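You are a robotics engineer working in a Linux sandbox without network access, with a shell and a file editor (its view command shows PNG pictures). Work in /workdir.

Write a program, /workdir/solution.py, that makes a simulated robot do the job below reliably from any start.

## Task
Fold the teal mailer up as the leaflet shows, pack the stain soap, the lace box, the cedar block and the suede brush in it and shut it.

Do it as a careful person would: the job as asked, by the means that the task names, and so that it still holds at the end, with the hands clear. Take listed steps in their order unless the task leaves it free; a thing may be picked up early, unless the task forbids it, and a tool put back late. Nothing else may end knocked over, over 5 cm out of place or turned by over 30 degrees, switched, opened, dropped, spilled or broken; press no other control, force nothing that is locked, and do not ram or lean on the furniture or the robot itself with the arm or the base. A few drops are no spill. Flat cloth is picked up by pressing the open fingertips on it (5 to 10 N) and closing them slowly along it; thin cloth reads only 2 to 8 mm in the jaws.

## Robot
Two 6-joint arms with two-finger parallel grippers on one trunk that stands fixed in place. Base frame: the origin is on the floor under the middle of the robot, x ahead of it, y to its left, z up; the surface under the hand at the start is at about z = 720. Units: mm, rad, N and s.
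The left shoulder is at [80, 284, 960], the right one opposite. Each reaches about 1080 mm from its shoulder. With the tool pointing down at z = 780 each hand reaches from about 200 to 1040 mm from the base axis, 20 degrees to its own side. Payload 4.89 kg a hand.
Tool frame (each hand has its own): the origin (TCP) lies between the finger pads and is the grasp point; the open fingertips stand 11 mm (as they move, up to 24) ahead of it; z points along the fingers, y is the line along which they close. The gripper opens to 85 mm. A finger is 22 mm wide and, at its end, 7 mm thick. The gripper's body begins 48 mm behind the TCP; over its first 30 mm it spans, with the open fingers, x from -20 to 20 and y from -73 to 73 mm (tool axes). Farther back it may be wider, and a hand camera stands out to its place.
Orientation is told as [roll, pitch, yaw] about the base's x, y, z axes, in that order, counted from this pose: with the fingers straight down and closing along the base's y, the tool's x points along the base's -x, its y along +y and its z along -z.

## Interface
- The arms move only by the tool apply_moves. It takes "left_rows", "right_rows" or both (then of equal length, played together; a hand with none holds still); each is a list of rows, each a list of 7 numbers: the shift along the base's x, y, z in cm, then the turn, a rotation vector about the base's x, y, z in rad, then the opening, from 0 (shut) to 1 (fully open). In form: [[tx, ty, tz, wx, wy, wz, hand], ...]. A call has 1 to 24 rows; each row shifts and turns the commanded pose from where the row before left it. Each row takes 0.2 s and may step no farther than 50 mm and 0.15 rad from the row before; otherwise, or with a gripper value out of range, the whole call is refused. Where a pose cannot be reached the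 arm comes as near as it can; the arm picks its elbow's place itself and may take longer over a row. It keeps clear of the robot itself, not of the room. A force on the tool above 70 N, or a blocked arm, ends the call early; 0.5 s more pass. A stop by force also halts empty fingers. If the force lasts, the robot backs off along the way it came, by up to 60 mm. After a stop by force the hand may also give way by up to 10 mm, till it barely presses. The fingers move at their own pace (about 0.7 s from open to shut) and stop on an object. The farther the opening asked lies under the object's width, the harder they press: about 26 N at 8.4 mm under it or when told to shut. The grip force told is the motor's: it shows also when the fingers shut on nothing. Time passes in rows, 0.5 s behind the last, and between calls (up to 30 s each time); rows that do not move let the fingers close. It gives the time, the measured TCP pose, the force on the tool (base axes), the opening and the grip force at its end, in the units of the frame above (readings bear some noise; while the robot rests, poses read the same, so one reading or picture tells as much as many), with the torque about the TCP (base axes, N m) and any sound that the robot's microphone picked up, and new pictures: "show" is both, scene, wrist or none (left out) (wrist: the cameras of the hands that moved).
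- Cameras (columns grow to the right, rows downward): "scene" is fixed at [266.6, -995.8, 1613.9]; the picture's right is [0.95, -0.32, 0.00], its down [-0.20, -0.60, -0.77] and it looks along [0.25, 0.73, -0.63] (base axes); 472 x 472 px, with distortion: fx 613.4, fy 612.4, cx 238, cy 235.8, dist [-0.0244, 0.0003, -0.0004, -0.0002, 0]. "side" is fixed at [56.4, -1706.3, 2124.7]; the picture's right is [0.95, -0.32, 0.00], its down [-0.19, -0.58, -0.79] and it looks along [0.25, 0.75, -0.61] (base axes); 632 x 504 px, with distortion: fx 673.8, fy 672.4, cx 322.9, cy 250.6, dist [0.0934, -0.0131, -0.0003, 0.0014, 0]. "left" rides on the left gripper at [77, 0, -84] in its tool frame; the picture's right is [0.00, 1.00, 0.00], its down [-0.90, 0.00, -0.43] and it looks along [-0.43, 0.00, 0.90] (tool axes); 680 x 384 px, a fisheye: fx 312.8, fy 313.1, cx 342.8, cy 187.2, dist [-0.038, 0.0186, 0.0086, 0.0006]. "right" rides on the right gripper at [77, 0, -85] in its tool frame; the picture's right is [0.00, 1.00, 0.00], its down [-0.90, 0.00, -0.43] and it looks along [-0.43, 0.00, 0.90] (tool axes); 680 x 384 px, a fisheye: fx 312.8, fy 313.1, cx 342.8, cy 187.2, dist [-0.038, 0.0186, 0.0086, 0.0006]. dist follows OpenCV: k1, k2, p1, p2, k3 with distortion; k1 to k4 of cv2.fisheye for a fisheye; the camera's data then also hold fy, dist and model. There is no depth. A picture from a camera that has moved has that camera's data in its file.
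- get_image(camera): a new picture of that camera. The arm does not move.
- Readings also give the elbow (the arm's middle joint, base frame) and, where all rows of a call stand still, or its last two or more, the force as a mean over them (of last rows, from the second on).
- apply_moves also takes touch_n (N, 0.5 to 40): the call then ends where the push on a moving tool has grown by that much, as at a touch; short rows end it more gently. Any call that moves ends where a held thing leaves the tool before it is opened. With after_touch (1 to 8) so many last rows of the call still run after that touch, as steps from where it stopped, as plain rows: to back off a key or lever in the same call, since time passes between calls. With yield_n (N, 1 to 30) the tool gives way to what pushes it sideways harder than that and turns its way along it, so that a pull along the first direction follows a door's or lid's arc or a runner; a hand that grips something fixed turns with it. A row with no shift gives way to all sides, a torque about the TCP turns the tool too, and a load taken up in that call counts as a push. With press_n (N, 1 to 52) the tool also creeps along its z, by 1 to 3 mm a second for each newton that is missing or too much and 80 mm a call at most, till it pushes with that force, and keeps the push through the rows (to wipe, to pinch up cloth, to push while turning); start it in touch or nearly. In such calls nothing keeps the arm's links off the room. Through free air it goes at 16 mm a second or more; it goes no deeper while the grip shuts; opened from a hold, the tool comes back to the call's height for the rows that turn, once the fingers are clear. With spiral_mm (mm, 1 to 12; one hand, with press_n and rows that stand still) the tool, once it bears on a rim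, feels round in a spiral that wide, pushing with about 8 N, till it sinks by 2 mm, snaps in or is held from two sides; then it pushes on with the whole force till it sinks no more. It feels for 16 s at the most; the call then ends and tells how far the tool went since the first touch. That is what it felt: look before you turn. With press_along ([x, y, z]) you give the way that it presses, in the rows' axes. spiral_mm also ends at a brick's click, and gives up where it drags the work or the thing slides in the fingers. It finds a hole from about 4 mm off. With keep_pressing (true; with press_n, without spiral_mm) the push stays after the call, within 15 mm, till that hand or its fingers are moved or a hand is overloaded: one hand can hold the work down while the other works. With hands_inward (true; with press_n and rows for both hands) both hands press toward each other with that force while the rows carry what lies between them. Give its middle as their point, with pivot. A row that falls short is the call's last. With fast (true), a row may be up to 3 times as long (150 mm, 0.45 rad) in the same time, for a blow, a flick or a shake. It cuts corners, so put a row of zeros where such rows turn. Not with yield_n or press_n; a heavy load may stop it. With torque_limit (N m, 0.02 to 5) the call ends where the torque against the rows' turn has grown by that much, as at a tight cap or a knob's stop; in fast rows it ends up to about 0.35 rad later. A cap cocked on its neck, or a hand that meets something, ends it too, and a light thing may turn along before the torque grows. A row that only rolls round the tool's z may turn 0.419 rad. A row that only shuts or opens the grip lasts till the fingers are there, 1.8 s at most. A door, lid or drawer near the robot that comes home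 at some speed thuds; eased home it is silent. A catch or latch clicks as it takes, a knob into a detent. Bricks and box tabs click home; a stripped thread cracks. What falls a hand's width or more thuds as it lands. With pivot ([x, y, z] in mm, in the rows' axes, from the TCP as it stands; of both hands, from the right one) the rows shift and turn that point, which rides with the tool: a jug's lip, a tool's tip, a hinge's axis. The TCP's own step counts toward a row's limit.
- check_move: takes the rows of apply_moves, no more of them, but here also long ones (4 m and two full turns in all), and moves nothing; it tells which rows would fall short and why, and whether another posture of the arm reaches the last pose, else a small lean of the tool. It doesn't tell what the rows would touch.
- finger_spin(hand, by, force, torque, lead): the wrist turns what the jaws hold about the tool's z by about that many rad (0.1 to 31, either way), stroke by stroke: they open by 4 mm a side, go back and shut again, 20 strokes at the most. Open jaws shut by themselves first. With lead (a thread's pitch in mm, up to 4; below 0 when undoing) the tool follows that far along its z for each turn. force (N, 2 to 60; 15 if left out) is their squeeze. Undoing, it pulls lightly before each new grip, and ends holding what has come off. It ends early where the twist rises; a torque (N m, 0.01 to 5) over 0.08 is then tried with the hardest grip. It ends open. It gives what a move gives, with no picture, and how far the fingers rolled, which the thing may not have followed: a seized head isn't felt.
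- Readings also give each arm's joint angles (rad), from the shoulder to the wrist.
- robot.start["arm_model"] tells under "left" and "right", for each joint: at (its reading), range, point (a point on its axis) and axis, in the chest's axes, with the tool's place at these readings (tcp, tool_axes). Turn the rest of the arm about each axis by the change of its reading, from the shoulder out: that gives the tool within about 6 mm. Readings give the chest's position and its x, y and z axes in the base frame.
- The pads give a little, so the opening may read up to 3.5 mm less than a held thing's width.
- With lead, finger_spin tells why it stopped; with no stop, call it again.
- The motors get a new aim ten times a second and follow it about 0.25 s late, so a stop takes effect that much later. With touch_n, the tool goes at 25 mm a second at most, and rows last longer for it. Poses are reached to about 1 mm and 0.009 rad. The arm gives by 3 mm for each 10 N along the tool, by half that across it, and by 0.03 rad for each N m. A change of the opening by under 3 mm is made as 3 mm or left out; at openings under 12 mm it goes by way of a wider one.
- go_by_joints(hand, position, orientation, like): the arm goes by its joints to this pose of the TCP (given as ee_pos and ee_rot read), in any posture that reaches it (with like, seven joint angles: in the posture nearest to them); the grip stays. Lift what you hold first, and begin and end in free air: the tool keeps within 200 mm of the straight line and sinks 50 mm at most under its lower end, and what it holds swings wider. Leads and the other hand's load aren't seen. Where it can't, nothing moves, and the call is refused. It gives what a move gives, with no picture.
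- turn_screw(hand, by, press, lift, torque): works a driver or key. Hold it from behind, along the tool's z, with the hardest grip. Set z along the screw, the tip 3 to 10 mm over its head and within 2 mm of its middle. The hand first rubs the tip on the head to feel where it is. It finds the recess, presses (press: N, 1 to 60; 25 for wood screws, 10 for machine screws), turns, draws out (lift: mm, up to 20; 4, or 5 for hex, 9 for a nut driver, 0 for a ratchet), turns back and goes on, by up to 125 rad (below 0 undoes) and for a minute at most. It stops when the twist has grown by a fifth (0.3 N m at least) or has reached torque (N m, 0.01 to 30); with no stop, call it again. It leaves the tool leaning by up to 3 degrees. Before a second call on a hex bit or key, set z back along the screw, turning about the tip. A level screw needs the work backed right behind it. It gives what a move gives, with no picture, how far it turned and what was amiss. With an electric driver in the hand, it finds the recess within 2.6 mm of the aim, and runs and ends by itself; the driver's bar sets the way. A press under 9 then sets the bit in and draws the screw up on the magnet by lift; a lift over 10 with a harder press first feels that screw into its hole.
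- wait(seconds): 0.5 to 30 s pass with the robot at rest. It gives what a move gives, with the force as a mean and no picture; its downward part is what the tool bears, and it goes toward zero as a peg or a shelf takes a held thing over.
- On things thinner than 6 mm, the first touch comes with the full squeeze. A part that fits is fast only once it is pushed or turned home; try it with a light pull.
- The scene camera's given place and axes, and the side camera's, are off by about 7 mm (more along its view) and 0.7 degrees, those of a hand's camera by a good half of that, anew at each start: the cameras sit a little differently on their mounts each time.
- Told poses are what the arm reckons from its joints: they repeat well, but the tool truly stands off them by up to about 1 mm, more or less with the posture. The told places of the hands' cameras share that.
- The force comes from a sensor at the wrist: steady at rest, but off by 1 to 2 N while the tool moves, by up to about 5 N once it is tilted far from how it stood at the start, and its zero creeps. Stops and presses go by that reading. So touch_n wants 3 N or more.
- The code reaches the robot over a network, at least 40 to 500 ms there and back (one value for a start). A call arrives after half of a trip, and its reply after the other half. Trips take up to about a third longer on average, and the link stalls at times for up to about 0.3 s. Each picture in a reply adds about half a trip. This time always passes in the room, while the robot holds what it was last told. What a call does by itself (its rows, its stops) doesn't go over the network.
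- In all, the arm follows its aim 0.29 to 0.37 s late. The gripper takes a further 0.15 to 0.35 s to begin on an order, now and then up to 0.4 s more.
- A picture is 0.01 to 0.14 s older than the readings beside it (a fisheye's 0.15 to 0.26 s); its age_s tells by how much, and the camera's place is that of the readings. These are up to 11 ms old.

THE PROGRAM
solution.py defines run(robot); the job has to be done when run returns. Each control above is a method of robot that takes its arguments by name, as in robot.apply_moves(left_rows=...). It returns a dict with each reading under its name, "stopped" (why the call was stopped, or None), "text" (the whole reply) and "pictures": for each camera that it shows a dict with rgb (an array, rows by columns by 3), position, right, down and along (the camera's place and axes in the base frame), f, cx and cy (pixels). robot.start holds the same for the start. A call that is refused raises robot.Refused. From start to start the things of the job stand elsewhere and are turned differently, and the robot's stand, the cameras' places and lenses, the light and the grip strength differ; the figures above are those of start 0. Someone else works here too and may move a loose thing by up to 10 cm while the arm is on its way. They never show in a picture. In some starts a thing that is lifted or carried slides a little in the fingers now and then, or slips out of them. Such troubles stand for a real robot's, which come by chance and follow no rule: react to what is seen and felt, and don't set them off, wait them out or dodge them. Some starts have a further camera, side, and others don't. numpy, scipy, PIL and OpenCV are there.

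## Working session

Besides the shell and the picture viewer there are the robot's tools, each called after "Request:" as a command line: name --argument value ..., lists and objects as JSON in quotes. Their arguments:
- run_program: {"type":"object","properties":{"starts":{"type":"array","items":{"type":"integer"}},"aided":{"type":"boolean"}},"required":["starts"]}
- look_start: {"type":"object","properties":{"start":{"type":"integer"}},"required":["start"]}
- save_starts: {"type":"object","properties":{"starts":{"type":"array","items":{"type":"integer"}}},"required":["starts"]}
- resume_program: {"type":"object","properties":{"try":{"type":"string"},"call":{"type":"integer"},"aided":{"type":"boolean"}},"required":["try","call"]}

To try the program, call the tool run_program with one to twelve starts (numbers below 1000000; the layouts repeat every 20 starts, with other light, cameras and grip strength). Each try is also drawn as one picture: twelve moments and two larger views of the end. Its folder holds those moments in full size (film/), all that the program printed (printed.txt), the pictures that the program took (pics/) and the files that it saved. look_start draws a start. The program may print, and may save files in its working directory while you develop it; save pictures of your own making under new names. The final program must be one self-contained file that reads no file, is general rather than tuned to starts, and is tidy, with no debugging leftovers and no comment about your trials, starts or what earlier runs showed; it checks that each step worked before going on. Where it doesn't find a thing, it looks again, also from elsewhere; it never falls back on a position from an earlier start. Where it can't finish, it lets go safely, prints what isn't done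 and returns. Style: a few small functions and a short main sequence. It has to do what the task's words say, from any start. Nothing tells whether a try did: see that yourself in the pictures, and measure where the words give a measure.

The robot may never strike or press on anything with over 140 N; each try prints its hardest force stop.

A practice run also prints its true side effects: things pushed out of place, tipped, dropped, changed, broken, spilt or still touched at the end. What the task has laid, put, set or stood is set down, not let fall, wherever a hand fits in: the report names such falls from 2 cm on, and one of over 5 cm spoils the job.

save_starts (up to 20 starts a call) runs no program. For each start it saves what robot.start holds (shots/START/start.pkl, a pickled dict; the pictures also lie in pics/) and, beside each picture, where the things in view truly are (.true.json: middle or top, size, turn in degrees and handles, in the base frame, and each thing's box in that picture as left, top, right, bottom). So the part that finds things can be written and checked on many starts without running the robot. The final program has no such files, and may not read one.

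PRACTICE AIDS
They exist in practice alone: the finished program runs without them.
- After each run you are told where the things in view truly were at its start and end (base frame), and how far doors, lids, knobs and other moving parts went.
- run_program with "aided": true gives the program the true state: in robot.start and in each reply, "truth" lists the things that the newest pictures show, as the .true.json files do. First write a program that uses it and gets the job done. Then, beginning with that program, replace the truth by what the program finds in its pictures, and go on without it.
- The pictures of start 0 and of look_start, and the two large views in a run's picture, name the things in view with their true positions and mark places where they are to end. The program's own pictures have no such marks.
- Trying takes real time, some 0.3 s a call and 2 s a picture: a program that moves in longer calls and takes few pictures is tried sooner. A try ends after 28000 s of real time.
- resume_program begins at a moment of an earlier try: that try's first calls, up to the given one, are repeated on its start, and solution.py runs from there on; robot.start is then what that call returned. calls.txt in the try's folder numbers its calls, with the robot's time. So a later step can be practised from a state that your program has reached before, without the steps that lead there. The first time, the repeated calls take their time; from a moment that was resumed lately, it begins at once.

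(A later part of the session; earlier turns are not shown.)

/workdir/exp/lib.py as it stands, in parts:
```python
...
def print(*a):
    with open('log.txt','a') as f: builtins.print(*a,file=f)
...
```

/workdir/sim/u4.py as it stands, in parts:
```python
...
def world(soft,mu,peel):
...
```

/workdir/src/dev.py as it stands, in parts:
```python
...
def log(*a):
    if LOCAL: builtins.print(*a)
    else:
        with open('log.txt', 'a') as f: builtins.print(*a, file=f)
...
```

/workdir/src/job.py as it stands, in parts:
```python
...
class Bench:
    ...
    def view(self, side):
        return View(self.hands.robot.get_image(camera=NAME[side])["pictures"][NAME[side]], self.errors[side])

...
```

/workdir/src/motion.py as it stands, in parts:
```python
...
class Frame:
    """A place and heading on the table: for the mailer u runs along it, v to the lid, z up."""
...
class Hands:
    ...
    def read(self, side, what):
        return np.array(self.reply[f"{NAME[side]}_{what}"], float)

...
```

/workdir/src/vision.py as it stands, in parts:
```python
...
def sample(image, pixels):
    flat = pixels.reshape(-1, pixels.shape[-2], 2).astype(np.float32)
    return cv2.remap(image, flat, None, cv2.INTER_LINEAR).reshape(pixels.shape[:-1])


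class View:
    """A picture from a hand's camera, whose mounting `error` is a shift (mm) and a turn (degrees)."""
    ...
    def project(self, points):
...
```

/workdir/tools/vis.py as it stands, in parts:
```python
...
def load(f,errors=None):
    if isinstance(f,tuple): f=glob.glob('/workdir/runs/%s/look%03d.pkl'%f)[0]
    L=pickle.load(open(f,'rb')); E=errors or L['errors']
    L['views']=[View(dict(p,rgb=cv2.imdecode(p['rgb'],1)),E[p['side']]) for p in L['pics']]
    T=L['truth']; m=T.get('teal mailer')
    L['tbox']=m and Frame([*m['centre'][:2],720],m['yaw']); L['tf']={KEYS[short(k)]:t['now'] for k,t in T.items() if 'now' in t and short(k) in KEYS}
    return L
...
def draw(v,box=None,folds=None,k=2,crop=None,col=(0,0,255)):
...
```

```bash
cd /workdir && W=190 ./lg 039 4
```

```text
== 039_start4
survey#0 t=3 n=444 at [426 -73] -84 err [-1.3 3.8] -0.1 st[-6 -4] la[-6 0] ce[-6 0] su[-9 -6]
gauged#1 t=11 n=1513 at [430 -71] -84 err [0.2 -0.2] -0.1 cams [-1.5 3 5.1 0.1 0.1 0.2] [3.2 5.7 3.8 0.2 -0 -0.1] foot 801/?
 pushed low -3.0 t=30 |l [-22 -129 -3] F[-1 -17 5] g0 |r [-9 40 7] F[2 -3 41] g21 
 peeled t=36 |l [-21 -140 39] F[-1 0 1] g0 |r [-8 38 7] F[4 -1 41] g21 24:15 55:10
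 over t=43 |l [-21 -41 32] F[-1 -2 4] g0 |r [-8 38 7] F[4 -1 41] g21 
look#2 t=63 n=462 at [433 -73] -84 err [0.8 0.4] 0.4 moved [3 1] FW=78/78 DRIFT 2.0
look#3 t=78 n=457 at [445 -155] -90 err [0.1 0.6] 0.1 moved [1 -3]
 pushed low -1.1 t=100 |l [-40 166 7] F[-4 -10 46] g22 |r [0 302 0] F[-2 17 1] g0 
 peeled t=107 |l [-40 166 7] F[-4 -9 46] g22 |r [0 308 35] F[0 1 0] g0 24:19 55:17
 raised t=126 |l [-178 0 6] F[-1 -6 36] g85 |r [1 -40 172] F[1 -2 0] g0 |box [0.1 0.8] 0.1 
look#4 t=133 n=426 at [446 -153] -90 err [0.2 0.3] 0.3 moved [-2 0] BW=53/? TF=23/?
 over t=151 |l [-178 0 6] F[-1 -7 36] g85 |r [22 29 35] F[-2 -1 4] g0 
look#5 t=170 n=416 at [446 -151] -90 err [0.1 0.2] 0.3 moved [-2 0] BW=79/?
look#6 t=185 n=464 at [538 -154] -90 err [0.7 0.8] 0.1 moved [0 -2] DRIFT 2.7
look#7 t=223 n=462 at [538 -153] -90 err [-0.1 -0.1] -0.0 moved [-1 0] RFE=91/88 RBE=87/88
look#8 t=261 n=478 at [538 -154] -90 err [-0.2 0.9] -0.1 moved [1 0] LFE=91/91 LBE=87/87
 pushed low -1.2 t=277 |l [-223 0 0] F[-10 -2 5] g0 |r [30 -2 7] F[-1 -6 40] g21 
 peeled t=284 |l [-238 0 43] F[1 0 1] g0 |r [30 -2 7] F[-1 -7 41] g21 24:13 62:14
 raised t=288 |l [-123 26 78] F[0 -1 2] g56 |r [30 -2 7] F[-2 -6 41] g21 |box [0.8 0.9] -0.1 LIW=35 LOW=89 LWT=6
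 roll t=296 |l [-87 26 37] F[19 2 7] g25 |r [30 -2 7] F[-1 -6 41] g21 
 palm t=306 |l [-93 33 19] F[4 0 31] g14 |r [29 0 7] F[-4 -2 44] g21 
 seat t=316 |l [-95 33 18] F[-8 -1 64] g10 |r [29 0 7] F[-3 -3 43] g21 
 palm t=324 |l [-93 32 17] F[-2 1 40] g14 |r [29 0 7] F[-3 -2 43] g21 
 seat t=331 |l [-95 32 16] F[-6 0 65] g10 |r [29 0 7] F[-3 -2 43] g21 
 NOTE t=336 heard: click, click
 palm t=341 |l [-93 31 14] F[0 0 52] g14 |r [30 0 7] F[-2 -3 43] g21 
 seat t=342 |l [-95 31 14] F[-2 1 51] g10 |r [30 0 7] F[-2 -3 43] g21 
look#9 t=353 n=395 at [541 -158] -90 err [0.5 -0.2] 0.2 moved [3 3] LOW=90/90 LIW=88/86
 pushed low -1.3 t=370 |l [-29 -3 7] F[-4 -9 46] g22 |r [226 0 -1] F[10 0 3] g0 
 peeled t=377 |l [-29 -2 7] F[-5 -9 46] g22 |r [238 0 43] F[0 0 0] g0 24:10 62:12
 raised t=381 |l [-29 -2 7] F[-4 -7 45] g22 |r [122 26 79] F[2 2 1] g55 |box [1.5 4.8] -1.8 LIW=86 LOW=90 LWT=94 RIW=35 ROW=90 RWT=6
 roll t=392 |l [-29 -1 7] F[-4 -8 49] g22 |r [92 25 34] F[-6 5 5] g22 
 NOTE t=398 heard: click, click
 palm t=403 |l [-29 0 7] F[-2 -4 47] g22 |r [95 32 17] F[1 3 26] g14 
 seat t=405 |l [-29 0 7] F[-3 -4 48] g22 |r [98 32 17] F[6 1 32] g10 
look#10 t=416 n=379 at [548 -156] -91 err [0.5 0.5] 0.3 moved [-2 6] ROW=90/90 RWT=92/84 RIW=88/95
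 wing t=432 |l [-102 -27 57] F[-1 -4 36] g38 |r [57 47 89] F[4 -4 -2] g0 
look#11 t=443 n=345 at [548 -155] -91 err [0.1 0.6] 0.5 moved [-1 1] RLW=92/95 RWT=92/84
 wing t=456 |l [-57 48 90] F[0 -2 3] g0 |r [104 -27 58] F[2 -3 32] g38 
look#12 t=468 n=332 at [549 -155] -92 err [0.9 0.6] 0.6 moved [0 1] LLW=90/94 RWT=92/84
 tuck pinched t=480 |l [0 50 194] F[1 0 3] g3 |r [103 -27 58] F[1 -4 34] g38 
look#13 t=499 n=275 at [551 -156] -92 err [0.1 0.4] 0.7 moved [1 1] TF=64/66 RWT=92/84 RIW=88/95
 stain#14 h=150 mis 3 at [-473 136] 27 err [0.8 -0.3] 0 z738
 stain#15 h=70 mis 3 at [-474 136] 27 err [0.5 0.6] 0 z738
 stain#16 h=45 mis 6 at [-474 136] 26 err [0.2 0.6] -0 z738
 surface 728.7 t=518 |l [-473 134 9] F[0 1 2] g64 |r [335 -161 259] F[0 0 0] g85 
 lifted t=522 |l [-473 135 40] F[1 -1 1] g42 |r [335 -161 259] F[0 1 0] g85 
 slid 2.5 t=526 |l [-175 -40 43] F[1 0 1] g42 |r [335 -161 259] F[1 1 0] g85 
 follow n=213 [-2.5 1.4] t=527 |l [-175 -40 43] F[0 0 1] g42 |r [335 -161 259] F[0 1 0] g85 
 down 1 t=536 |l [38 25 15] F[1 1 2] g42 |r [335 -161 259] F[0 0 -1] g85 
 stain#17 h=0 mis 4 at [41 24] -0 err [-1.4 -2.4] 0 z732
 lace #18 h=150 mis 7 at [-436 71] 20 err [0 -0.5] -1 z737
 lace #19 h=70 mis 5 at [-436 71] 21 err [-0.2 0.2] 0 z737
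 lace #20 h=45 mis 12 at [-466 118] 21 err [-1.5 -4.5] -0 z737
 lace #21 h=45 mis 6 at [-471 119] 22 err [-0.3 0.2] -0 z737
 surface 728.6 t=560 |l [-471 120 9] F[1 0 2] g63 |r [335 -161 260] F[0 0 -1] g85 
 lifted t=564 |l [-471 120 40] F[1 1 1] g39 |r [335 -161 260] F[0 0 -1] g85 
 slid 1.5 t=568 |l [-176 -40 43] F[1 0 1] g39 |r [335 -161 260] F[0 0 -1] g85 
 follow n=220 [-2.5 1.4] t=569 |l [-176 -40 43] F[1 0 1] g39 |r [335 -161 260] F[1 0 -1] g85 
 down 0 t=578 |l [-43 27 15] F[1 1 4] g39 |r [335 -161 260] F[0 0 -1] g85 
 lace #22 h=0 mis 8 at [-41 27] -1 err [-0.9 -1.6] -0 z731
 cedar#23 h=150 mis 5 at [-414 0] 27 err [-0 -0.2] 0 z737
 cedar#24 h=70 mis 5 at [-415 0] 26 err [-0.1 0.6] -0 z737
 cedar#25 h=45 mis 5 at [-415 0] 26 err [-0 1.1] -0 z737
 surface 728.5 t=599 |l [-416 0 8] F[0 0 2] g62 |r [335 -161 260] F[0 0 -1] g85 
 lifted t=602 |l [-416 0 40] F[1 0 1] g40 |r [335 -161 260] F[0 0 -1] g85 
 slid 2.0 t=606 |l [-175 -41 43] F[1 0 1] g40 |r [335 -161 260] F[1 0 0] g85 
 follow n=229 [-2.3 1.4] t=607 |l [-175 -41 43] F[1 0 1] g40 |r [335 -161 260] F[1 1 0] g85 
 down 1 t=615 |l [-44 -26 17] F[1 -1 2] g40 |r [335 -161 260] F[0 0 -1] g85 
 cedar#26 h=0 mis 8 at [-41 -27] 0 err [0.3 -1.2] -0 z731
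 suede#27 h=150 mis 10 at [-376 -65] 21 err [-0.9 0.1] 0 z737
 suede#28 h=70 mis 9 at [-377 -64] 21 err [-0.5 0.9] 0 z737
 suede#29 h=45 mis 7 at [-378 -66] 22 err [-1.9 1.5] 2 z737
 surface 728.7 t=635 |l [-377 -65 9] F[1 1 2] g52 |r [335 -161 260] F[0 0 0] g85 
 lifted t=638 |l [-377 -66 36] F[1 0 1] g30 |r [335 -161 260] F[0 0 0] g85 
 slid -1.0 t=641 |l [-175 -40 43] F[0 0 2] g30 |r [335 -161 260] F[0 0 0] g85 
 follow n=225 [-2.4 1.8] t=642 |l [-175 -40 43] F[0 0 2] g30 |r [335 -161 260] F[0 0 0] g85 
 down 1 t=649 |l [42 -22 19] F[0 0 2] g30 |r [335 -161 260] F[0 0 0] g85 
 suede#30 h=0 mis 9 at [42 -25] 2 err [-1.9 1.1] 2 z731
look#31 t=659 n=280 at [552 -156] -92 err [1.3 0.5] -0.4 moved [0 1] RWT=92/84 RIW=88/95
 lid 48 t=674 |l [-15 -33 132] F[1 0 4] g72 |r [103 -27 58] F[0 -4 33] g38 
 home t=692 |l [-15 -56 54] F[-1 7 18] g53 |r [103 -26 58] F[0 -5 36] g38 
look#32 t=699 n=308 at [553 -157] -92 err [0.4 0.3] 0.1 moved [1 1] LID=100/? TF=77/? RWT=92/84 RIW=88/95
 lid 48 t=716 |l [-15 -33 130] F[1 0 2] g71 |r [103 -27 57] F[0 -6 35] g36 
 home t=729 |l [-15 -57 55] F[-3 3 15] g52 |r [103 -27 57] F[0 -6 34] g36 
look#33 t=738 n=318 at [554 -156] -92 err [0.1 -0.1] -0.1 moved [-1 1] LID=108/? TF=67/? RWT=92/84 RIW=88/95
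 lid 48 t=755 |l [-15 -34 130] F[1 -1 2] g71 |r [103 -27 58] F[-1 -5 34] g38 
 home t=769 |l [-14 -57 55] F[1 4 16] g52 |r [103 -27 58] F[0 -5 34] g38 
look#34 t=776 n=333 at [554 -156] -92 err [0.2 -0.4] 0.9 moved [0 0] LID=107/? TF=68/? RWT=92/84 RIW=88/95
 lid 48 t=792 |l [-16 -34 131] F[1 0 2] g71 |r [103 -28 58] F[0 -7 34] g39 
 home t=806 |l [-15 -57 55] F[0 3 16] g52 |r [103 -27 58] F[0 -5 35] g38 
look#35 t=812 n=314 at [555 -156] -92 err [0.2 0.3] 0.8 moved [0 0] LID=100/? TF=76/? RWT=92/84 RIW=88/95
 lid 48 t=828 |l [-15 -33 131] F[1 -1 2] g72 |r [103 -28 58] F[-1 -4 35] g38 
 home t=842 |l [-14 -58 55] F[-1 4 17] g52 |r [103 -28 58] F[0 -4 34] g38 
look#36 t=848 n=327 at [555 -156] -92 err [0.2 0 ] 0.7 moved [0 0] LID=99/? TF=78/? RWT=92/84 RIW=88/95
Not finished: the step 'shut lid' does not work.
```

```bash
cd /workdir && cat > tools/v3.py <<'EOF'
exec(open('/workdir/tools/vis.py').read())
ims=[]
for st,n in ((4,27),(4,28),(4,29),(4,30),(4,0),(7,0),(16,0),(18,0),(2,0),(9,0),(0,0),(11,0)):
    L=load(('039_start%d'%st,n)); T=L['truth'].get('suede brush')
    v=L['views'][0]
    c=np.array(T['centre']); p=v.project(c+8*Z); d=np.linalg.norm(c-v.camera['position']); h=int(70/d*313)
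    x,y=int(p[0]),int(p[1]); im=cv2.copyMakeBorder(v.camera['rgb'][...,::-1],300,300,300,300,0)[y-h+300:y+h+300,x-h+300:x+h+300]
    ims.append(cv2.resize(im,(280,280),interpolation=cv2.INTER_CUBIC))
print(T)
cv2.imwrite('out/a.png',np.vstack([np.hstack(ims[i:i+4]) for i in (0,4,8)]))
EOF
python3 tools/v3.py
```

```text
{'name': 'suede brush', 'centre': [379.0, 382.0, 737.0], 'size': [75.0, 30.0, 17.0], 'yaw': 71.0, 'tilt': 0, 'foot_top_z': [729.0, 746.0]}
```

View /workdir/out/a.png

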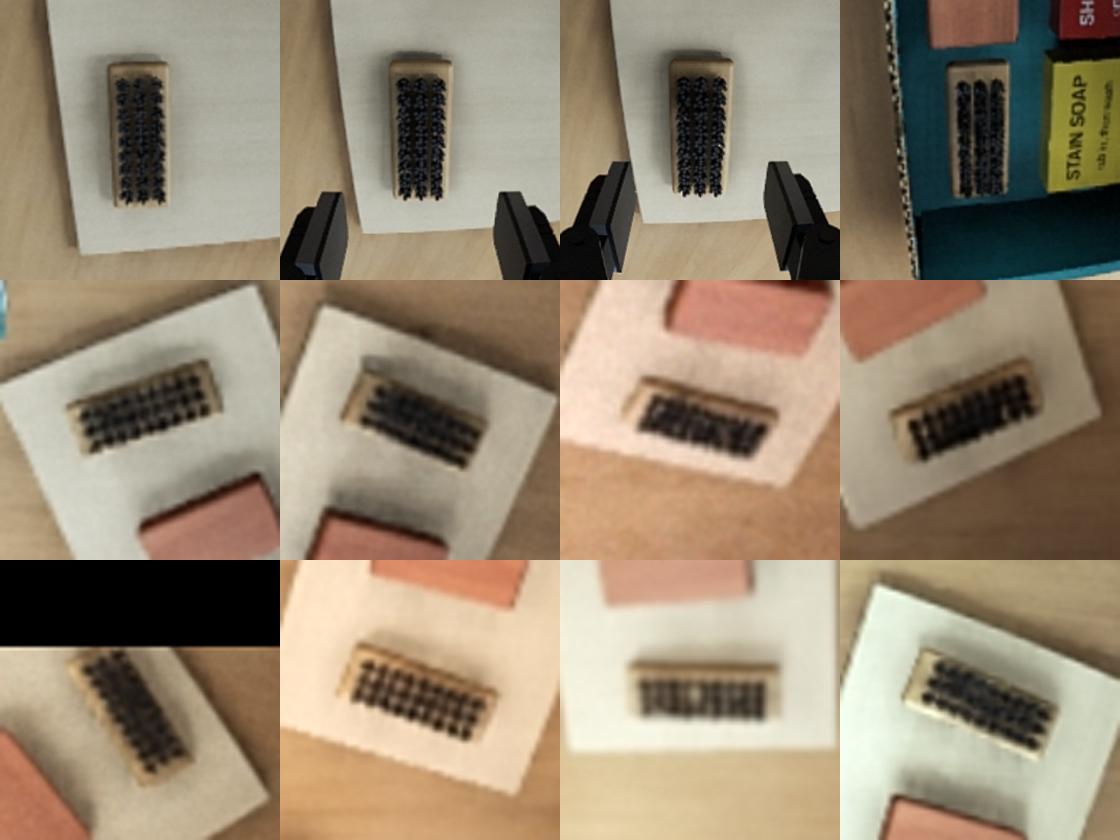

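```bash
cd /workdir && for s in 7 16 18; do G='#[0-9]+ h=|FAILED|STOP|slid|down|home' W=150 ./lg 039 $s | sed 's/|r.*//' | tail -n +5 | head -75; done
```

```text
 stain#17 h=45 mis 9 at [-462 152] -11 err [-0.7 -0.2] -0 z738
 slid 3.5 t=591 |l [-176 -40 43] F[-1 1 0] g42 
 down 1 t=602 |l [38 26 16] F[-1 1 1] g42 
 stain#18 h=0 mis 4 at [40 26] 0 err [-0.9 -3.7] 0 z732
 lace #19 h=150 mis 6 at [-471 78] -17 err [-1.1 -1.4] 0 z737
 lace #20 h=70 mis 6 at [-472 78] -17 err [-0.9 -0.1] 0 z737
 lace #21 h=45 mis 7 at [-472 78] -17 err [-1.3 0.1] -0 z737
 FAILED the lace box slipped out of the fingers t=635 |l [-175 -40 42] F[-1 1 0] g33 
 lace #22 h=0 NOT SEEN [518.0, 100.0, 728.0]
 lace #23 h=0 NOT SEEN [518.0, 100.0, 728.0]
 lace #24 h=0 NOT SEEN [518.0, 100.0, 728.0]
 lace #25 h=380 mis 5 at [-176 -38] -2 err [-2.6 -9.2] -1 z728
 lace #27 h=150 mis 10 at [-185 -37] -0 err [-0.1 -0.6] 1 z728
 lace #28 h=70 mis 9 at [-186 -37] -1 err [-0.1 0.7] -0 z728
 lace #29 h=45 mis 8 at [-198 40] -2 err [-6.1 0.7] 0 z728
 lace #30 h=45 mis 9 at [-200 46] -2 err [-0.8 1.9] 0 z728
 lace #31 h=45 mis 8 at [-200 46] -1 err [-0.5 2.2] 1 z728
 slid 4.5 t=688 |l [-176 -41 43] F[-1 1 0] g39 
 down 1 t=699 |l [-46 26 15] F[-1 1 2] g39 
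 lace #32 h=0 mis 9 at [-41 27] -1 err [-1 -2.3] -1 z731
 cedar#33 h=150 mis 5 at [-497 8] -11 err [-0.3 -0.1] -0 z737
 cedar#34 h=70 mis 4 at [-497 8] -11 err [-0.5 -0.1] -0 z737
 cedar#35 h=45 mis 4 at [-498 8] -10 err [-0.4 0.3] 1 z737
 slid 1.0 t=733 |l [-175 -40 43] F[-1 0 0] g40 
 down 1 t=742 |l [-43 -24 20] F[-1 0 0] g40 
 cedar#36 h=0 mis 6 at [-41 -26] -1 err [-0.4 -1.8] 0 z731
 suede#37 h=150 mis 9 at [-506 -67] -15 err [-1.9 -0.8] 2 z737
 suede#38 h=70 mis 10 at [-506 -67] -16 err [-1.2 -1.5] 1 z737
 suede#39 h=45 mis 8 at [-507 -67] -16 err [-2 -0.6] 1 z737
 slid 0.0 t=774 |l [-175 -40 43] F[-1 0 0] g30 
 down 1 t=782 |l [40 -22 18] F[-1 0 0] g30 
 suede#40 h=0 mis 22 at [84 41] 69 err [61.1 -48.4] 69 z731
 suede#41 h=380 mis 24 at [-651 -286] -87 err [-225 704] -87 z731
 suede#43 h=150 mis 14 at [-724 -173] -71 err [-112.7 769.9] -71 z731
 suede#44 h=70 NOT SEEN [520.0, -125.0, 731.0]
 FAILED the suede brush is not where it was t=811 |l [-718 -175 78] F[27 -10 6] g52 
 suede#45 h=0 mis 19 at [84 40] 69 err [61.6 -47.9] 69 z731
 suede#46 h=380 mis 23 at [-670 -14] -87 err [44 708] -87 z731
 suede#48 h=150 mis 17 at [-603 101] 86 err [155.7 635.8] 87 z731
 suede#49 h=70 NOT SEEN [520.0, -125.0, 731.0]
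 FAILED the suede brush is not where it was t=843 |l [-603 101 75] F[-1 0 1] g52 
 suede#50 h=0 mis 16 at [84 37] 74 err [58.5 -47.1] 75 z731
 suede#51 h=380 mis 27 at [-652 -280] -87 err [-223 703] -87 z731
 suede#53 h=150 mis 12 at [-725 -173] -76 err [-112.7 770.8] -76 z731
 STOP t=874 stopped in row 4 (left hand): the force on the tool passed its limit at 74 N (the readings
 FAILED stopped in row 4 (left hand): the force on the tool passed its limit a t=874 |l [-708 -193 90] F[-1 0 1] g52 
 suede#54 h=0 mis 24 at [33 -25] 1 err [-1.3 6.1] 1 z731
 home t=917 |l [-16 -57 55] F[-3 5 16] g52 
 home t=957 |l [-16 -56 54] F[-3 5 15] g52 
The mailer is folded, packed and shut.
 stain#17 h=70 mis 11 at [-463 43] -14 err [-0.3 0.1] -0 z738
 stain#18 h=45 mis 14 at [-462 43] -15 err [0 -0.3] -0 z738
 slid 1.5 t=659 |l [-175 -40 42] F[0 -1 -1] g42 
 down 1 t=670 |l [40 26 19] F[1 0 2] g42 
 stain#19 h=0 mis 5 at [41 28] 1 err [-1 -1.9] 1 z732
 lace #20 h=150 mis 7 at [-449 116] -21 err [-0.5 1.5] -0 z737
 lace #21 h=70 mis 6 at [-449 116] -20 err [-0.3 2 ] 0 z737
 lace #22 h=45 mis 10 at [-450 116] -20 err [-0.1 2.4] -0 z737
 slid 0.5 t=706 |l [-175 -41 43] F[1 0 0] g39 
 down 1 t=716 |l [-42 26 21] F[0 1 1] g39 
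 lace #23 h=0 mis 8 at [-40 28] 1 err [-0.5 -0.4] 1 z731
 cedar#24 h=150 mis 3 at [-419 184] -15 err [-0.7 1.2] -1 z737
 cedar#25 h=70 mis 4 at [-419 184] -14 err [-0.6 1.3] 0 z737
 cedar#26 h=45 mis 5 at [-420 185] -14 err [-0.4 1.8] -0 z737
 slid 0.0 t=751 |l [-174 -40 42] F[0 0 0] g40 
 down 1 t=761 |l [-40 -24 18] F[0 -1 0] g40 
 cedar#27 h=0 mis 7 at [-39 -27] -1 err [-1.6 0.3] 1 z731
 suede#28 h=150 mis 13 at [-404 257] -21 err [-0.9 1 ] -0 z737
 suede#29 h=70 mis 11 at [-404 257] -20 err [-1 0.9] -0 z737
 suede#30 h=45 mis 9 at [-404 257] -20 err [-0.8 1 ] 1 z737
 slid -2.0 t=797 |l [-176 -40 42] F[1 0 0] g30 
 down 1 t=809 |l [43 -22 7] F[1 0 0] g30 
 suede#31 h=0 mis 3 at [42 -25] 1 err [-1.5 1.1] 1 z731
 home t=855 |l [-15 -57 55] F[-2 4 17] g53 
The mailer is folded, packed and shut.
 slid 5.5 t=474 |l [-175 -40 43] F[0 0 0] g42 
 down 1 t=485 |l [35 25 15] F[0 0 1] g42 
 stain#17 h=0 mis 6 at [41 25] 1 err [-2.7 -1 ] 1 z732
 lace #18 h=150 mis 7 at [-429 -37] 25 err [-1.2 0.7] -0 z737
 lace #19 h=70 mis 7 at [-429 -37] 25 err [-1.3 1 ] 0 z737
 lace #20 h=45 mis 6 at [-430 -37] 25 err [-1.5 1.6] 0 z737
 slid 2.5 t=512 |l [-176 -40 43] F[0 0 0] g39 
 down 1 t=522 |l [-43 27 14] F[0 0 1] g39 
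 lace #21 h=0 mis 8 at [-41 27] 1 err [-1.7 0.5] 1 z731
 cedar#22 h=150 mis 5 at [-458 32] 32 err [-2.3 1 ] 0 z737
 cedar#23 h=70 mis 4 at [-459 31] 32 err [-2.6 2.2] 1 z737
 cedar#24 h=45 mis 5 at [-459 31] 31 err [-3 2.7] 0 z737
 FAILED the cedar block slipped out of the fingers t=550 |l [-174 -40 42] F[0 0 0] g33 
 cedar#25 h=0 NOT SEEN [475.0, 223.0, 728.0]
 cedar#26 h=0 NOT SEEN [475.0, 223.0, 728.0]
 cedar#27 h=0 NOT SEEN [475.0, 223.0, 728.0]
 cedar#28 h=380 mis 7 at [-304 -10] 12 err [-5.2 1.2] 0 z728
 cedar#30 h=150 mis 6 at [-307 -7] 12 err [-2.3 3.7] 0 z728
 cedar#31 h=70 mis 8 at [-308 -7] 12 err [-2.3 5 ] 0 z728
 cedar#32 h=45 mis 8 at [-309 -8] 12 err [-2.7 6.3] 0 z728
 slid 4.0 t=593 |l [-175 -41 43] F[0 0 0] g40 
 FAILED the cedar block slipped out of the fingers t=598 |l [-45 -25 57] F[1 -1 0] g33 
 cedar#33 h=0 mis 6 at [-27 -36] -2 err [-0.7 0.5] -0 z731
 suede#34 h=150 mis 12 at [-499 93] 25 err [-1.4 1 ] -0 z737
 suede#35 h=70 mis 10 at [-500 92] 24 err [-2.2 2.2] -1 z737
 suede#36 h=45 mis 17 at [-506 90] 26 err [-3.7 7.4] 1 z737
 suede#37 h=45 mis 8 at [-501 92] 25 err [-2.1 3.2] -0 z737
 slid 1.0 t=629 |l [-174 -40 42] F[0 0 1] g30 
 down 1 t=638 |l [40 -22 14] F[1 -1 2] g30 
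 suede#38 h=0 mis 20 at [48 -23] -3 err [-1.4 -3.3] -1 z740
 home t=672 |l [-16 -55 66] F[-4 9 21] g55 
 home t=710 |l [-15 -54 63] F[-4 13 22] g56 
The mailer is folded, packed and shut.
```

```bash
cd /workdir && cat > tools/v3.py <<'EOF'
exec(open('/workdir/tools/vis.py').read())
ims=[]
for st,n,k in ((7,40,0),(7,43,0),(18,38,0),(18,33,0),(16,31,0),(7,41,0)):
    L=load(('039_start%d'%st,n)); v=L['views'][k]; im=draw(v,None,None,1)
    ims.append(im)
cv2.imwrite('out/a.png',np.vstack([np.hstack(ims[i:i+2]) for i in (0,2,4)]))
EOF
python3 tools/v3.py; ls shots | head -30; ls shots/0 shots/0/pics
```

```text
0
1
10
11
12
13
14
15
16
17
18
19
2
3
4
5
6
7
8
9
shots/0:
pics
start.pkl

shots/0/pics:
000_left.json
000_left.png
000_left.true.json
000_right.json
000_right.png
000_right.true.json
000_scene.json
000_scene.png
000_scene.true.json
000_side.json
000_side.png
000_side.true.json
```

View /workdir/out/a.png

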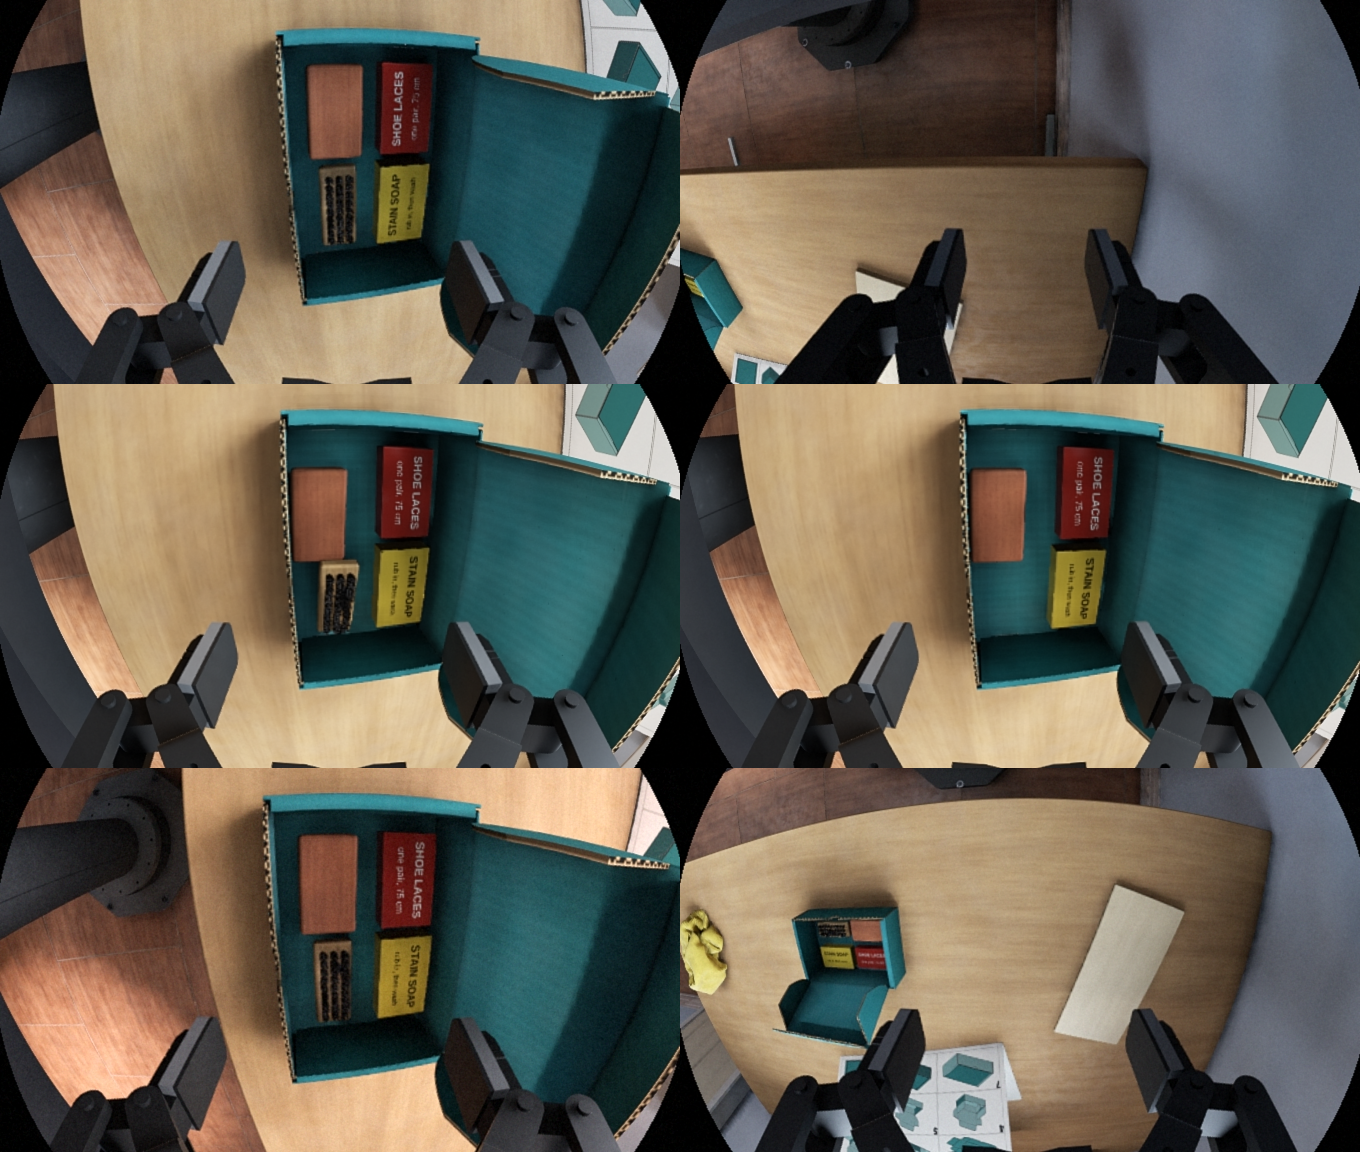

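```bash
cd /workdir && cat > tools/g1.py <<'EOF'
exec(open('/workdir/tools/vis.py').read())
import json
from PIL import Image
S=[]
for f in sorted(glob.glob('runs/03[5-9]*/look*.pkl')):
    L=pickle.load(open(f,'rb'))
    if L['tag'] not in('good','survey') or 'suede brush' not in L['truth']: continue
    if L['tag']=='good' and L['good']!='suede brush' and L['half']!=110 and int(f[-7:-4])%2: continue
    L=load(f); T=L['truth']['suede brush']
    for v in L['views']: S.append((f[5:-4].replace('/look',' '),v,T))
for d in range(20):
    st=pickle.load(open(f'shots/{d}/start.pkl','rb'))
    for c in 'left','right':
        T={t['name']:t for t in (lambda j: j if isinstance(j,list) else j.get('things',j.get('truth')))(json.load(open(f'shots/{d}/pics/000_{c}.true.json')))}
        if 'suede brush' in T: S.append((f'shot{d}{c}',View(st['pictures'][c],np.zeros(6)),T['suede brush']))
pickle.dump([(n,v.camera,v.error,T) for n,v,T in S],open('out/brush.pkl','wb')); print(len(S))
EOF
python3 tools/g1.py; cat > tools/g2.py <<'EOF'
exec(open('/workdir/tools/vis.py').read())
S=[(n,View(c,e),T) for n,c,e,T in pickle.load(open('out/brush.pkl','rb'))]
for n,v,T in S:
    c=np.array([*T['centre'][:2],T['centre'][2]+8]); F=Frame(c,T['yaw']); p=v.project(c)
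    if not(20<p[0]<660 and 20<p[1]<360): continue
    def patch(a,b): return F.world(np.linspace(-a,a,20)[:,None,None]*U+np.linspace(-b,b,10)[:,None]*V)
    def ring(a,b):
        t=np.linspace(-1,1,20)[:,None]; return F.world(np.vstack([t*a*U+b*V,t*a*U-b*V,t*b*V+a*U,t*b*V-a*U])[None]-8*Z)
    I=v.project(patch(26,8)); R=v.project(ring(35,14)); O=v.project(ring(46,24))
    q=lambda im,P:np.percentile(sample(np.float32(im),P),[25,50,75])
    if 'shot' in n or n.endswith('000') or hash(n)%4==0: print('%-22s d=%3.0f'%(n,np.linalg.norm(c-v.camera['position'])),'val',(q(v.value,I)*100).round(),'sat',(q(v.saturation,I)*100).round(),'tint',(q(v.tint,I)*100).round(),'rim',(q(v.value,R)*100).round(),'out',(q(v.value,O)*100).round())
EOF
python3 tools/g2.py | sed 's/  */ /g; s/\. / /g; s/\.\]/]/g'
```

```text
157
035_start1 000 d=519 val [11 15 19] sat [32 39 45] tint [-7 -4 -3] rim [39 57 63] out [56 65 69]
035_start1 000 d=795 val [ 7 9 13] sat [30 35 41] tint [-4 -3 -2] rim [13 48 57] out [45 51 56]
035_start14 000 d=603 val [ 8 11 15] sat [24 27 33] tint [-3 -2 -2] rim [27 30 53] out [54 61 76]
035_start14 000 d=834 val [ 6 7 11] sat [34 40 48] tint [-4 -3 -2] rim [16 27 46] out [47 50 60]
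035_start15 000 d=499 val [25 28 31] sat [28 30 32] tint [-7 -6 -5] rim [56 75 81] out [90 92 96]
035_start15 000 d=619 val [20 26 59] sat [27 31 34] tint [-12 -7 -5] rim [21 67 71] out [66 69 75]
035_start2 000 d=751 val [10 11 13] sat [24 30 39] tint [-4 -3 -2] rim [36 51 59] out [50 59 63]
035_start4 000 d=512 val [17 22 34] sat [23 26 29] tint [-7 -5 -3] rim [51 74 83] out [80 83 92]
035_start4 000 d=682 val [11 20 47] sat [25 27 30] tint [-9 -5 -2] rim [42 61 64] out [60 65 68]
035_start6 000 d=572 val [11 13 18] sat [29 33 38] tint [-5 -3 -3] rim [31 52 71] out [54 67 70]
035_start6 000 d=821 val [12 22 50] sat [19 20 21] tint [-5 -2 -1] rim [38 52 58] out [61 68 85]
038_start14 018 d=177 val [ 8 12 16] sat [ 8 14 30] tint [-3 -1 0] rim [46 60 73] out [81 91 99]
038_start14 020 d=237 val [ 9 12 17] sat [21 31 38] tint [-5 -2 -2] rim [25 29 34] out [ 6 21 25]
039_start0 000 d=586 val [35 40 46] sat [23 26 29] tint [-8 -7 -6] rim [68 82 93] out [100 105 108]
039_start0 000 d=715 val [25 32 69] sat [20 27 31] tint [-8 -6 -5] rim [39 92 94] out [67 96 99]
039_start11 000 d=514 val [16 18 21] sat [24 29 32] tint [-5 -4 -3] rim [37 65 76] out [76 79 87]
039_start11 000 d=784 val [13 15 24] sat [28 33 39] tint [-7 -4 -3] rim [42 47 61] out [57 66 72]
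039_start16 000 d=676 val [17 20 23] sat [22 26 31] tint [-5 -4 -3] rim [41 53 64] out [77 82 88]
039_start16 000 d=865 val [31 57 64] sat [27 30 33] tint [-13 -11 -7] rim [31 61 68] out [53 55 64]
039_start16 016 d=336 val [13 15 23] sat [15 21 26] tint [-4 -3 -2] rim [54 67 74] out [81 88 90]
039_start16 018 d=273 val [15 19 26] sat [10 15 26] tint [-4 -2 -1] rim [ 29 87 100] out [ 58 115 120]
039_start16 020 d=289 val [12 16 20] sat [26 32 37] tint [-6 -4 -3] rim [52 63 72] out [72 82 90]
039_start16 022 d=212 val [11 16 21] sat [21 29 34] tint [-5 -3 -2] rim [26 74 83] out [ 90 101 107]
039_start16 026 d=170 val [ 8 15 19] sat [27 36 45] tint [-6 -3 -2] rim [32 45 60] out [49 71 89]
039_start16 029 d=178 val [11 15 20] sat [15 25 33] tint [-5 -3 -1] rim [47 53 71] out [72 79 92]
039_start16 031 d=255 val [ 6 9 17] sat [22 34 39] tint [-5 -2 -1] rim [14 20 28] out [ 5 18 21]
039_start18 000 d=571 val [ 8 11 21] sat [32 40 46] tint [-6 -4 -2] rim [43 47 50] out [56 57 64]
039_start18 000 d=841 val [ 7 15 28] sat [46 51 55] tint [-11 -6 -3] rim [18 44 56] out [21 53 60]
039_start18 014 d=337 val [ 9 12 18] sat [20 25 30] tint [-4 -2 -2] rim [45 52 71] out [63 70 80]
039_start18 020 d=212 val [ 6 9 18] sat [ 6 10 16] tint [-2 -1 -0] rim [43 58 68] out [71 80 94]
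039_start18 034 d=251 val [14 17 20] sat [20 29 35] tint [-5 -3 -2] rim [61 66 82] out [83 87 97]
039_start18 037 d=159 val [ 9 12 16] sat [ 7 14 36] tint [-3 -1 -0] rim [44 56 71] out [ 80 93 120]
039_start2 000 d=751 val [ 9 11 13] sat [28 34 43] tint [-4 -3 -2] rim [35 49 60] out [49 58 63]
039_start4 000 d=512 val [20 24 31] sat [26 29 33] tint [-7 -5 -4] rim [51 81 84] out [79 84 92]
039_start4 000 d=683 val [12 19 43] sat [24 27 29] tint [-8 -4 -2] rim [36 62 64] out [62 67 69]
039_start4 018 d=290 val [14 18 22] sat [ 6 11 18] tint [-3 -1 -0] rim [57 65 86] out [87 91 97]
039_start4 024 d=193 val [ 9 14 19] sat [ 4 10 18] tint [-2 -0 0] rim [50 56 69] out [81 84 88]
039_start7 000 d=549 val [10 13 15] sat [23 27 34] tint [-4 -3 -2] rim [33 36 45] out [60 65 70]
039_start7 000 d=832 val [18 21 24] sat [39 41 43] tint [-8 -6 -6] rim [20 39 56] out [45 57 61]
039_start7 016 d=281 val [ 8 10 14] sat [ 7 10 15] tint [-1 -0 1] rim [16 34 66] out [61 68 84]
039_start7 034 d=191 val [10 14 18] sat [ 8 13 24] tint [-3 -1 0] rim [34 44 72] out [68 90 98]
039_start7 037 d=251 val [ 9 11 13] sat [ 9 16 26] tint [-2 -1 -0] rim [36 40 69] out [72 76 83]
039_start7 045 d=252 val [ 7 9 14] sat [11 22 33] tint [-3 -1 -1] rim [14 20 26] out [14 19 22]
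039_start7 054 d=252 val [ 6 9 14] sat [15 27 34] tint [-3 -2 -1] rim [12 19 28] out [14 18 22]
039_start9 000 d=527 val [29 33 36] sat [34 37 40] tint [-10 -9 -8] rim [65 73 77] out [86 87 89]
039_start9 000 d=701 val [21 23 27] sat [34 36 38] tint [-8 -7 -6] rim [56 61 63] out [69 74 75]
shot0left d=365 val [20 22 25] sat [ 6 10 15] tint [-3 -2 -1] rim [71 85 92] out [ 93 104 109]
shot0right d=548 val [18 23 50] sat [26 31 34] tint [-10 -6 -5] rim [22 64 75] out [56 77 79]
shot1left d=384 val [14 17 23] sat [21 26 30] tint [-5 -3 -2] rim [44 68 76] out [70 80 86]
shot3left d=355 val [13 16 20] sat [26 32 36] tint [-5 -4 -3] rim [38 48 66] out [61 75 80]
shot3right d=630 val [ 7 9 17] sat [17 36 49] tint [-6 -2 -1] rim [11 40 49] out [39 54 59]
shot4left d=403 val [16 19 24] sat [ 8 14 20] tint [-3 -2 -1] rim [45 73 95] out [ 94 108 118]
shot4right d=442 val [11 15 39] sat [16 26 28] tint [-8 -3 -1] rim [24 66 69] out [67 69 70]
shot5left d=410 val [18 22 30] sat [22 26 29] tint [-6 -4 -3] rim [62 89 95] out [ 88 95 103]
shot5right d=509 val [21 54 67] sat [27 28 29] tint [-13 -11 -5] rim [52 66 68] out [63 67 69]
shot6left d=334 val [ 9 11 13] sat [17 23 28] tint [-3 -2 -1] rim [38 64 68] out [57 71 73]
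shot6right d=625 val [ 9 20 44] sat [11 20 25] tint [-8 -3 -0] rim [28 36 41] out [46 50 63]
shot7left d=362 val [16 20 25] sat [18 26 31] tint [-5 -4 -2] rim [ 55 65 103] out [ 86 97 113]
shot7right d=556 val [ 9 10 17] sat [11 17 38] tint [-5 -1 -1] rim [10 41 55] out [49 62 64]
shot8left d=381 val [16 18 22] sat [11 17 25] tint [-4 -2 -1] rim [67 86 96] out [ 83 98 111]
shot9left d=338 val [21 24 30] sat [ 6 12 17] tint [-3 -2 -1] rim [54 67 83] out [105 110 113]
shot9right d=465 val [11 13 16] sat [16 20 27] tint [-3 -2 -2] rim [51 63 66] out [67 69 70]
shot11left d=350 val [16 18 23] sat [ 5 10 14] tint [-2 -0 1] rim [46 52 78] out [ 85 96 108]
shot11right d=572 val [11 13 15] sat [17 22 28] tint [-3 -2 -2] rim [25 53 61] out [36 58 64]
shot12left d=490 val [19 22 32] sat [10 13 17] tint [-3 -2 -1] rim [45 58 85] out [ 93 98 107]
shot12right d=511 val [11 22 56] sat [31 34 39] tint [-12 -6 -3] rim [30 61 62] out [49 59 65]
shot13left d=426 val [19 29 68] sat [ 9 16 21] tint [-4 -4 -3] rim [60 87 93] out [ 87 90 102]
shot13right d=603 val [14 16 18] sat [29 32 35] tint [-5 -4 -3] rim [39 42 54] out [52 58 65]
shot14left d=465 val [17 19 23] sat [16 20 23] tint [-4 -3 -2] rim [22 58 63] out [ 90 94 106]
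shot14right d=536 val [11 13 14] sat [33 37 41] tint [-4 -4 -3] rim [14 46 53] out [63 67 69]
shot15right d=503 val [16 19 50] sat [24 30 33] tint [-12 -4 -3] rim [18 63 69] out [67 69 74]
shot16left d=479 val [20 24 30] sat [17 24 34] tint [-7 -4 -3] rim [30 61 84] out [ 86 100 104]
shot16right d=585 val [15 30 58] sat [30 33 36] tint [-13 -8 -4] rim [30 61 66] out [51 55 68]
shot17left d=444 val [21 34 90] sat [14 22 27] tint [-7 -6 -4] rim [44 82 98] out [ 93 97 100]
shot17right d=559 val [16 19 22] sat [29 33 35] tint [-6 -5 -4] rim [38 46 69] out [60 71 73]
shot18left d=394 val [14 17 21] sat [29 33 37] tint [-5 -5 -4] rim [51 58 67] out [72 76 86]
shot18right d=579 val [10 11 17] sat [30 37 52] tint [-7 -3 -2] rim [14 41 56] out [46 56 65]
shot19left d=402 val [17 20 27] sat [33 37 41] tint [-7 -6 -5] rim [56 61 64] out [68 71 75]
shot19right d=631 val [35 39 42] sat [49 54 55] tint [-17 -15 -14] rim [31 40 45] out [31 43 50]
```

```bash
cd /workdir && cp src/vision.py src/vision_v4.py && cp src/job.py src/job_v4.py && cp src/lid.py src/lid_v4.py && cp src/motion.py src/motion_v4.py && cat > tools/g3.py <<'EOF'
exec(open('/workdir/tools/vis.py').read())
S=[(n,View(c,e),T) for n,c,e,T in pickle.load(open('out/brush.pkl','rb'))]
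def feat(v,mode):
    rgb=v.camera['rgb']
    cool=(v.hue>150)&(v.hue<205)&(v.saturation>0.45)
    red=((v.hue<12)|(v.hue>330))&(v.saturation>0.55)
    val=np.where(cool|red,0.6,v.value).astype(np.float32)
    if mode==0: return np.clip(np.log(0.6/(val+1e-3))/1.3,0,1)
    if mode==1: return np.clip(-np.log(val+1e-3),0,-np.log(0.16))/1.2
    if mode==2:
        b=cv2.morphologyEx(val,cv2.MORPH_CLOSE,np.ones((61,61))); return np.clip((0.7-val/(b+1e-3))/0.35,0,1)
    if mode==3:
        b=cv2.morphologyEx(val,cv2.MORPH_CLOSE,np.ones((61,61))); return np.clip((0.6-val/(b+1e-3))/0.3,0,1)
def scores(v,F,size,centre,half):
    pitch=1+half//250; span=np.arange(-half,half,pitch); pts=centre+span[None,:,None]*U+span[:,None,None]*V
    plan=sample(np.float32(F),v.project(pts)); l,w=[2*int(s/pitch/2)+1 for s in size]; t=2*int(3/pitch)+1; n=len(span); out=[]
    for yaw in range(-135,45,5):
        M=cv2.getRotationMatrix2D((n/2,n/2),yaw,1); R=cv2.warpAffine(plan,M,(n,n))
        e,s=cv2.blur(R,(t,w)),cv2.blur(R,(l,t))
        sc=cv2.blur(R,(l,w))-np.max([np.roll(e,k*(l+t+2)//2,1) for k in(-1,1)]+[np.roll(s,k*(w+t+2)//2,0) for k in(-1,1)],0)
        out.append(cv2.warpAffine(sc,M,(n,n),flags=cv2.WARP_INVERSE_MAP|cv2.INTER_LINEAR))
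    out=np.array(out); return out.max(0),out.argmax(0)*5-135,pts
for mode in map(int,sys.argv[1:]):
  rows=[]
  for n,v,T in S:
    c=np.array([*T['centre'][:2],T['centre'][2]+8]); p=v.project(c); d=np.linalg.norm(c-v.camera['position'])
    if not(30<p[0]<650 and 30<p[1]<230) or d>700 or 'right' in n: continue
    sc,yaw,pts=scores(v,feat(v,mode),(62,23),c+[7,-9,0],150 if d<300 else 400)
    near=np.linalg.norm(pts-c,axis=2)<25; i=np.unravel_index(np.where(near,sc,-9).argmax(),sc.shape); j=np.unravel_index(np.where(near,-9,sc).argmax(),sc.shape)
    rows.append((sc[i],sc[j],n,d,(pts[i]-c)[:2],(yaw[i]-T['yaw']+90)%180-90,(pts[j])[:2]))
  a=np.array([r[:2] for r in rows]); print('mode',mode,len(rows),'true',np.percentile(a[:,0]*100,[0,5,25,50]),'false',np.percentile(a[:,1]*100,[50,75,95,100]),'lost',(a[:,0]<a[:,1]).sum())
  for r in sorted(rows,key=lambda r:r[0]-r[1])[:8]: print('   %.2f %.2f %s d=%.0f'%r[:4],*r[4:])
EOF
time python3 tools/g3.py 1 2 3
```

```text
mode 1 82 true [28.9 32.5 60.7 68.9] false [46.  58.1 74.2 88.8] lost 15
   0.46 0.74 038_start14 020 d=237 [0. 3.] -15.0 [ 631. -259.]
   0.67 0.89 035_start1 000 d=519 [-5.  3.] -1.0 [739.  -1.]
   0.64 0.79 038_start14 014 d=189 [-4.  4.] -6.0 [574. 249.]
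   0.52 0.66 035_start14 000 d=603 [-5. -1.] 9.0 [766. -40.]
   0.51 0.64 039_start18 024 d=171 [-10.   6.] 21.0 [487. 289.]
   0.29 0.38 039_start7 041 d=498 [ -7. -11.] -32.0 [ 305. -162.]
   0.30 0.39 039_start7 051 d=498 [-7. -5.] -27.0 [ 305. -170.]
   0.30 0.37 039_start7 051 d=601 [ -9. -13.] -27.0 [ 185. -406.]
mode 2 82 true [22.5 29.5 55.  67.5] false [42.2 50.9 59.7 74.1] lost 16
   0.49 0.74 038_start14 020 d=237 [ 0. -2.] 5.0 [ 633. -258.]
   0.22 0.41 039_start7 046 d=602 [-7. -3.] 28.0 [283. 104.]
   0.25 0.42 039_start7 051 d=601 [-11. -13.] -32.0 [ 261. -508.]
   0.59 0.71 038_start14 014 d=189 [-4.  3.] -11.0 [574. 249.]
   0.31 0.40 039_start7 041 d=602 [1. 1.] 3.0 [ 499. -514.]
   0.51 0.60 shot7left d=362 [-1.  7.] -5.0 [910. 130.]
   0.27 0.34 039_start7 041 d=498 [-7. -5.] -32.0 [835. -24.]
   0.45 0.52 039_start7 040 d=252 [ 0. -2.] -17.0 [ 409. -189.]
mode 3 82 true [26.1 32.9 63.9 76.1] false [41.1 49.4 61.  74. ] lost 8
   0.57 0.74 038_start14 020 d=237 [ 0. -2.] 0.0 [ 633. -259.]
   0.26 0.40 039_start7 051 d=601 [ -9. -13.] -27.0 [ 261. -510.]
   0.31 0.39 039_start7 046 d=602 [ 1. -1.] 3.0 [ 177. -418.]
   0.65 0.71 038_start14 014 d=189 [-2.  2.] -11.0 [574. 249.]
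   0.47 0.51 039_start18 024 d=171 [-8.  7.] 21.0 [490. 307.]
   0.29 0.33 039_start7 041 d=498 [ -7. -11.] -32.0 [835. -24.]
   0.64 0.67 039_start9 000 d=527 [-3. -1.] 1.0 [764. 543.]
   0.30 0.31 039_start7 051 d=498 [-7. -5.] -27.0 [ 305. -170.]
real	0m17.985s
user	0m19.359s
sys	0m1.922s
```

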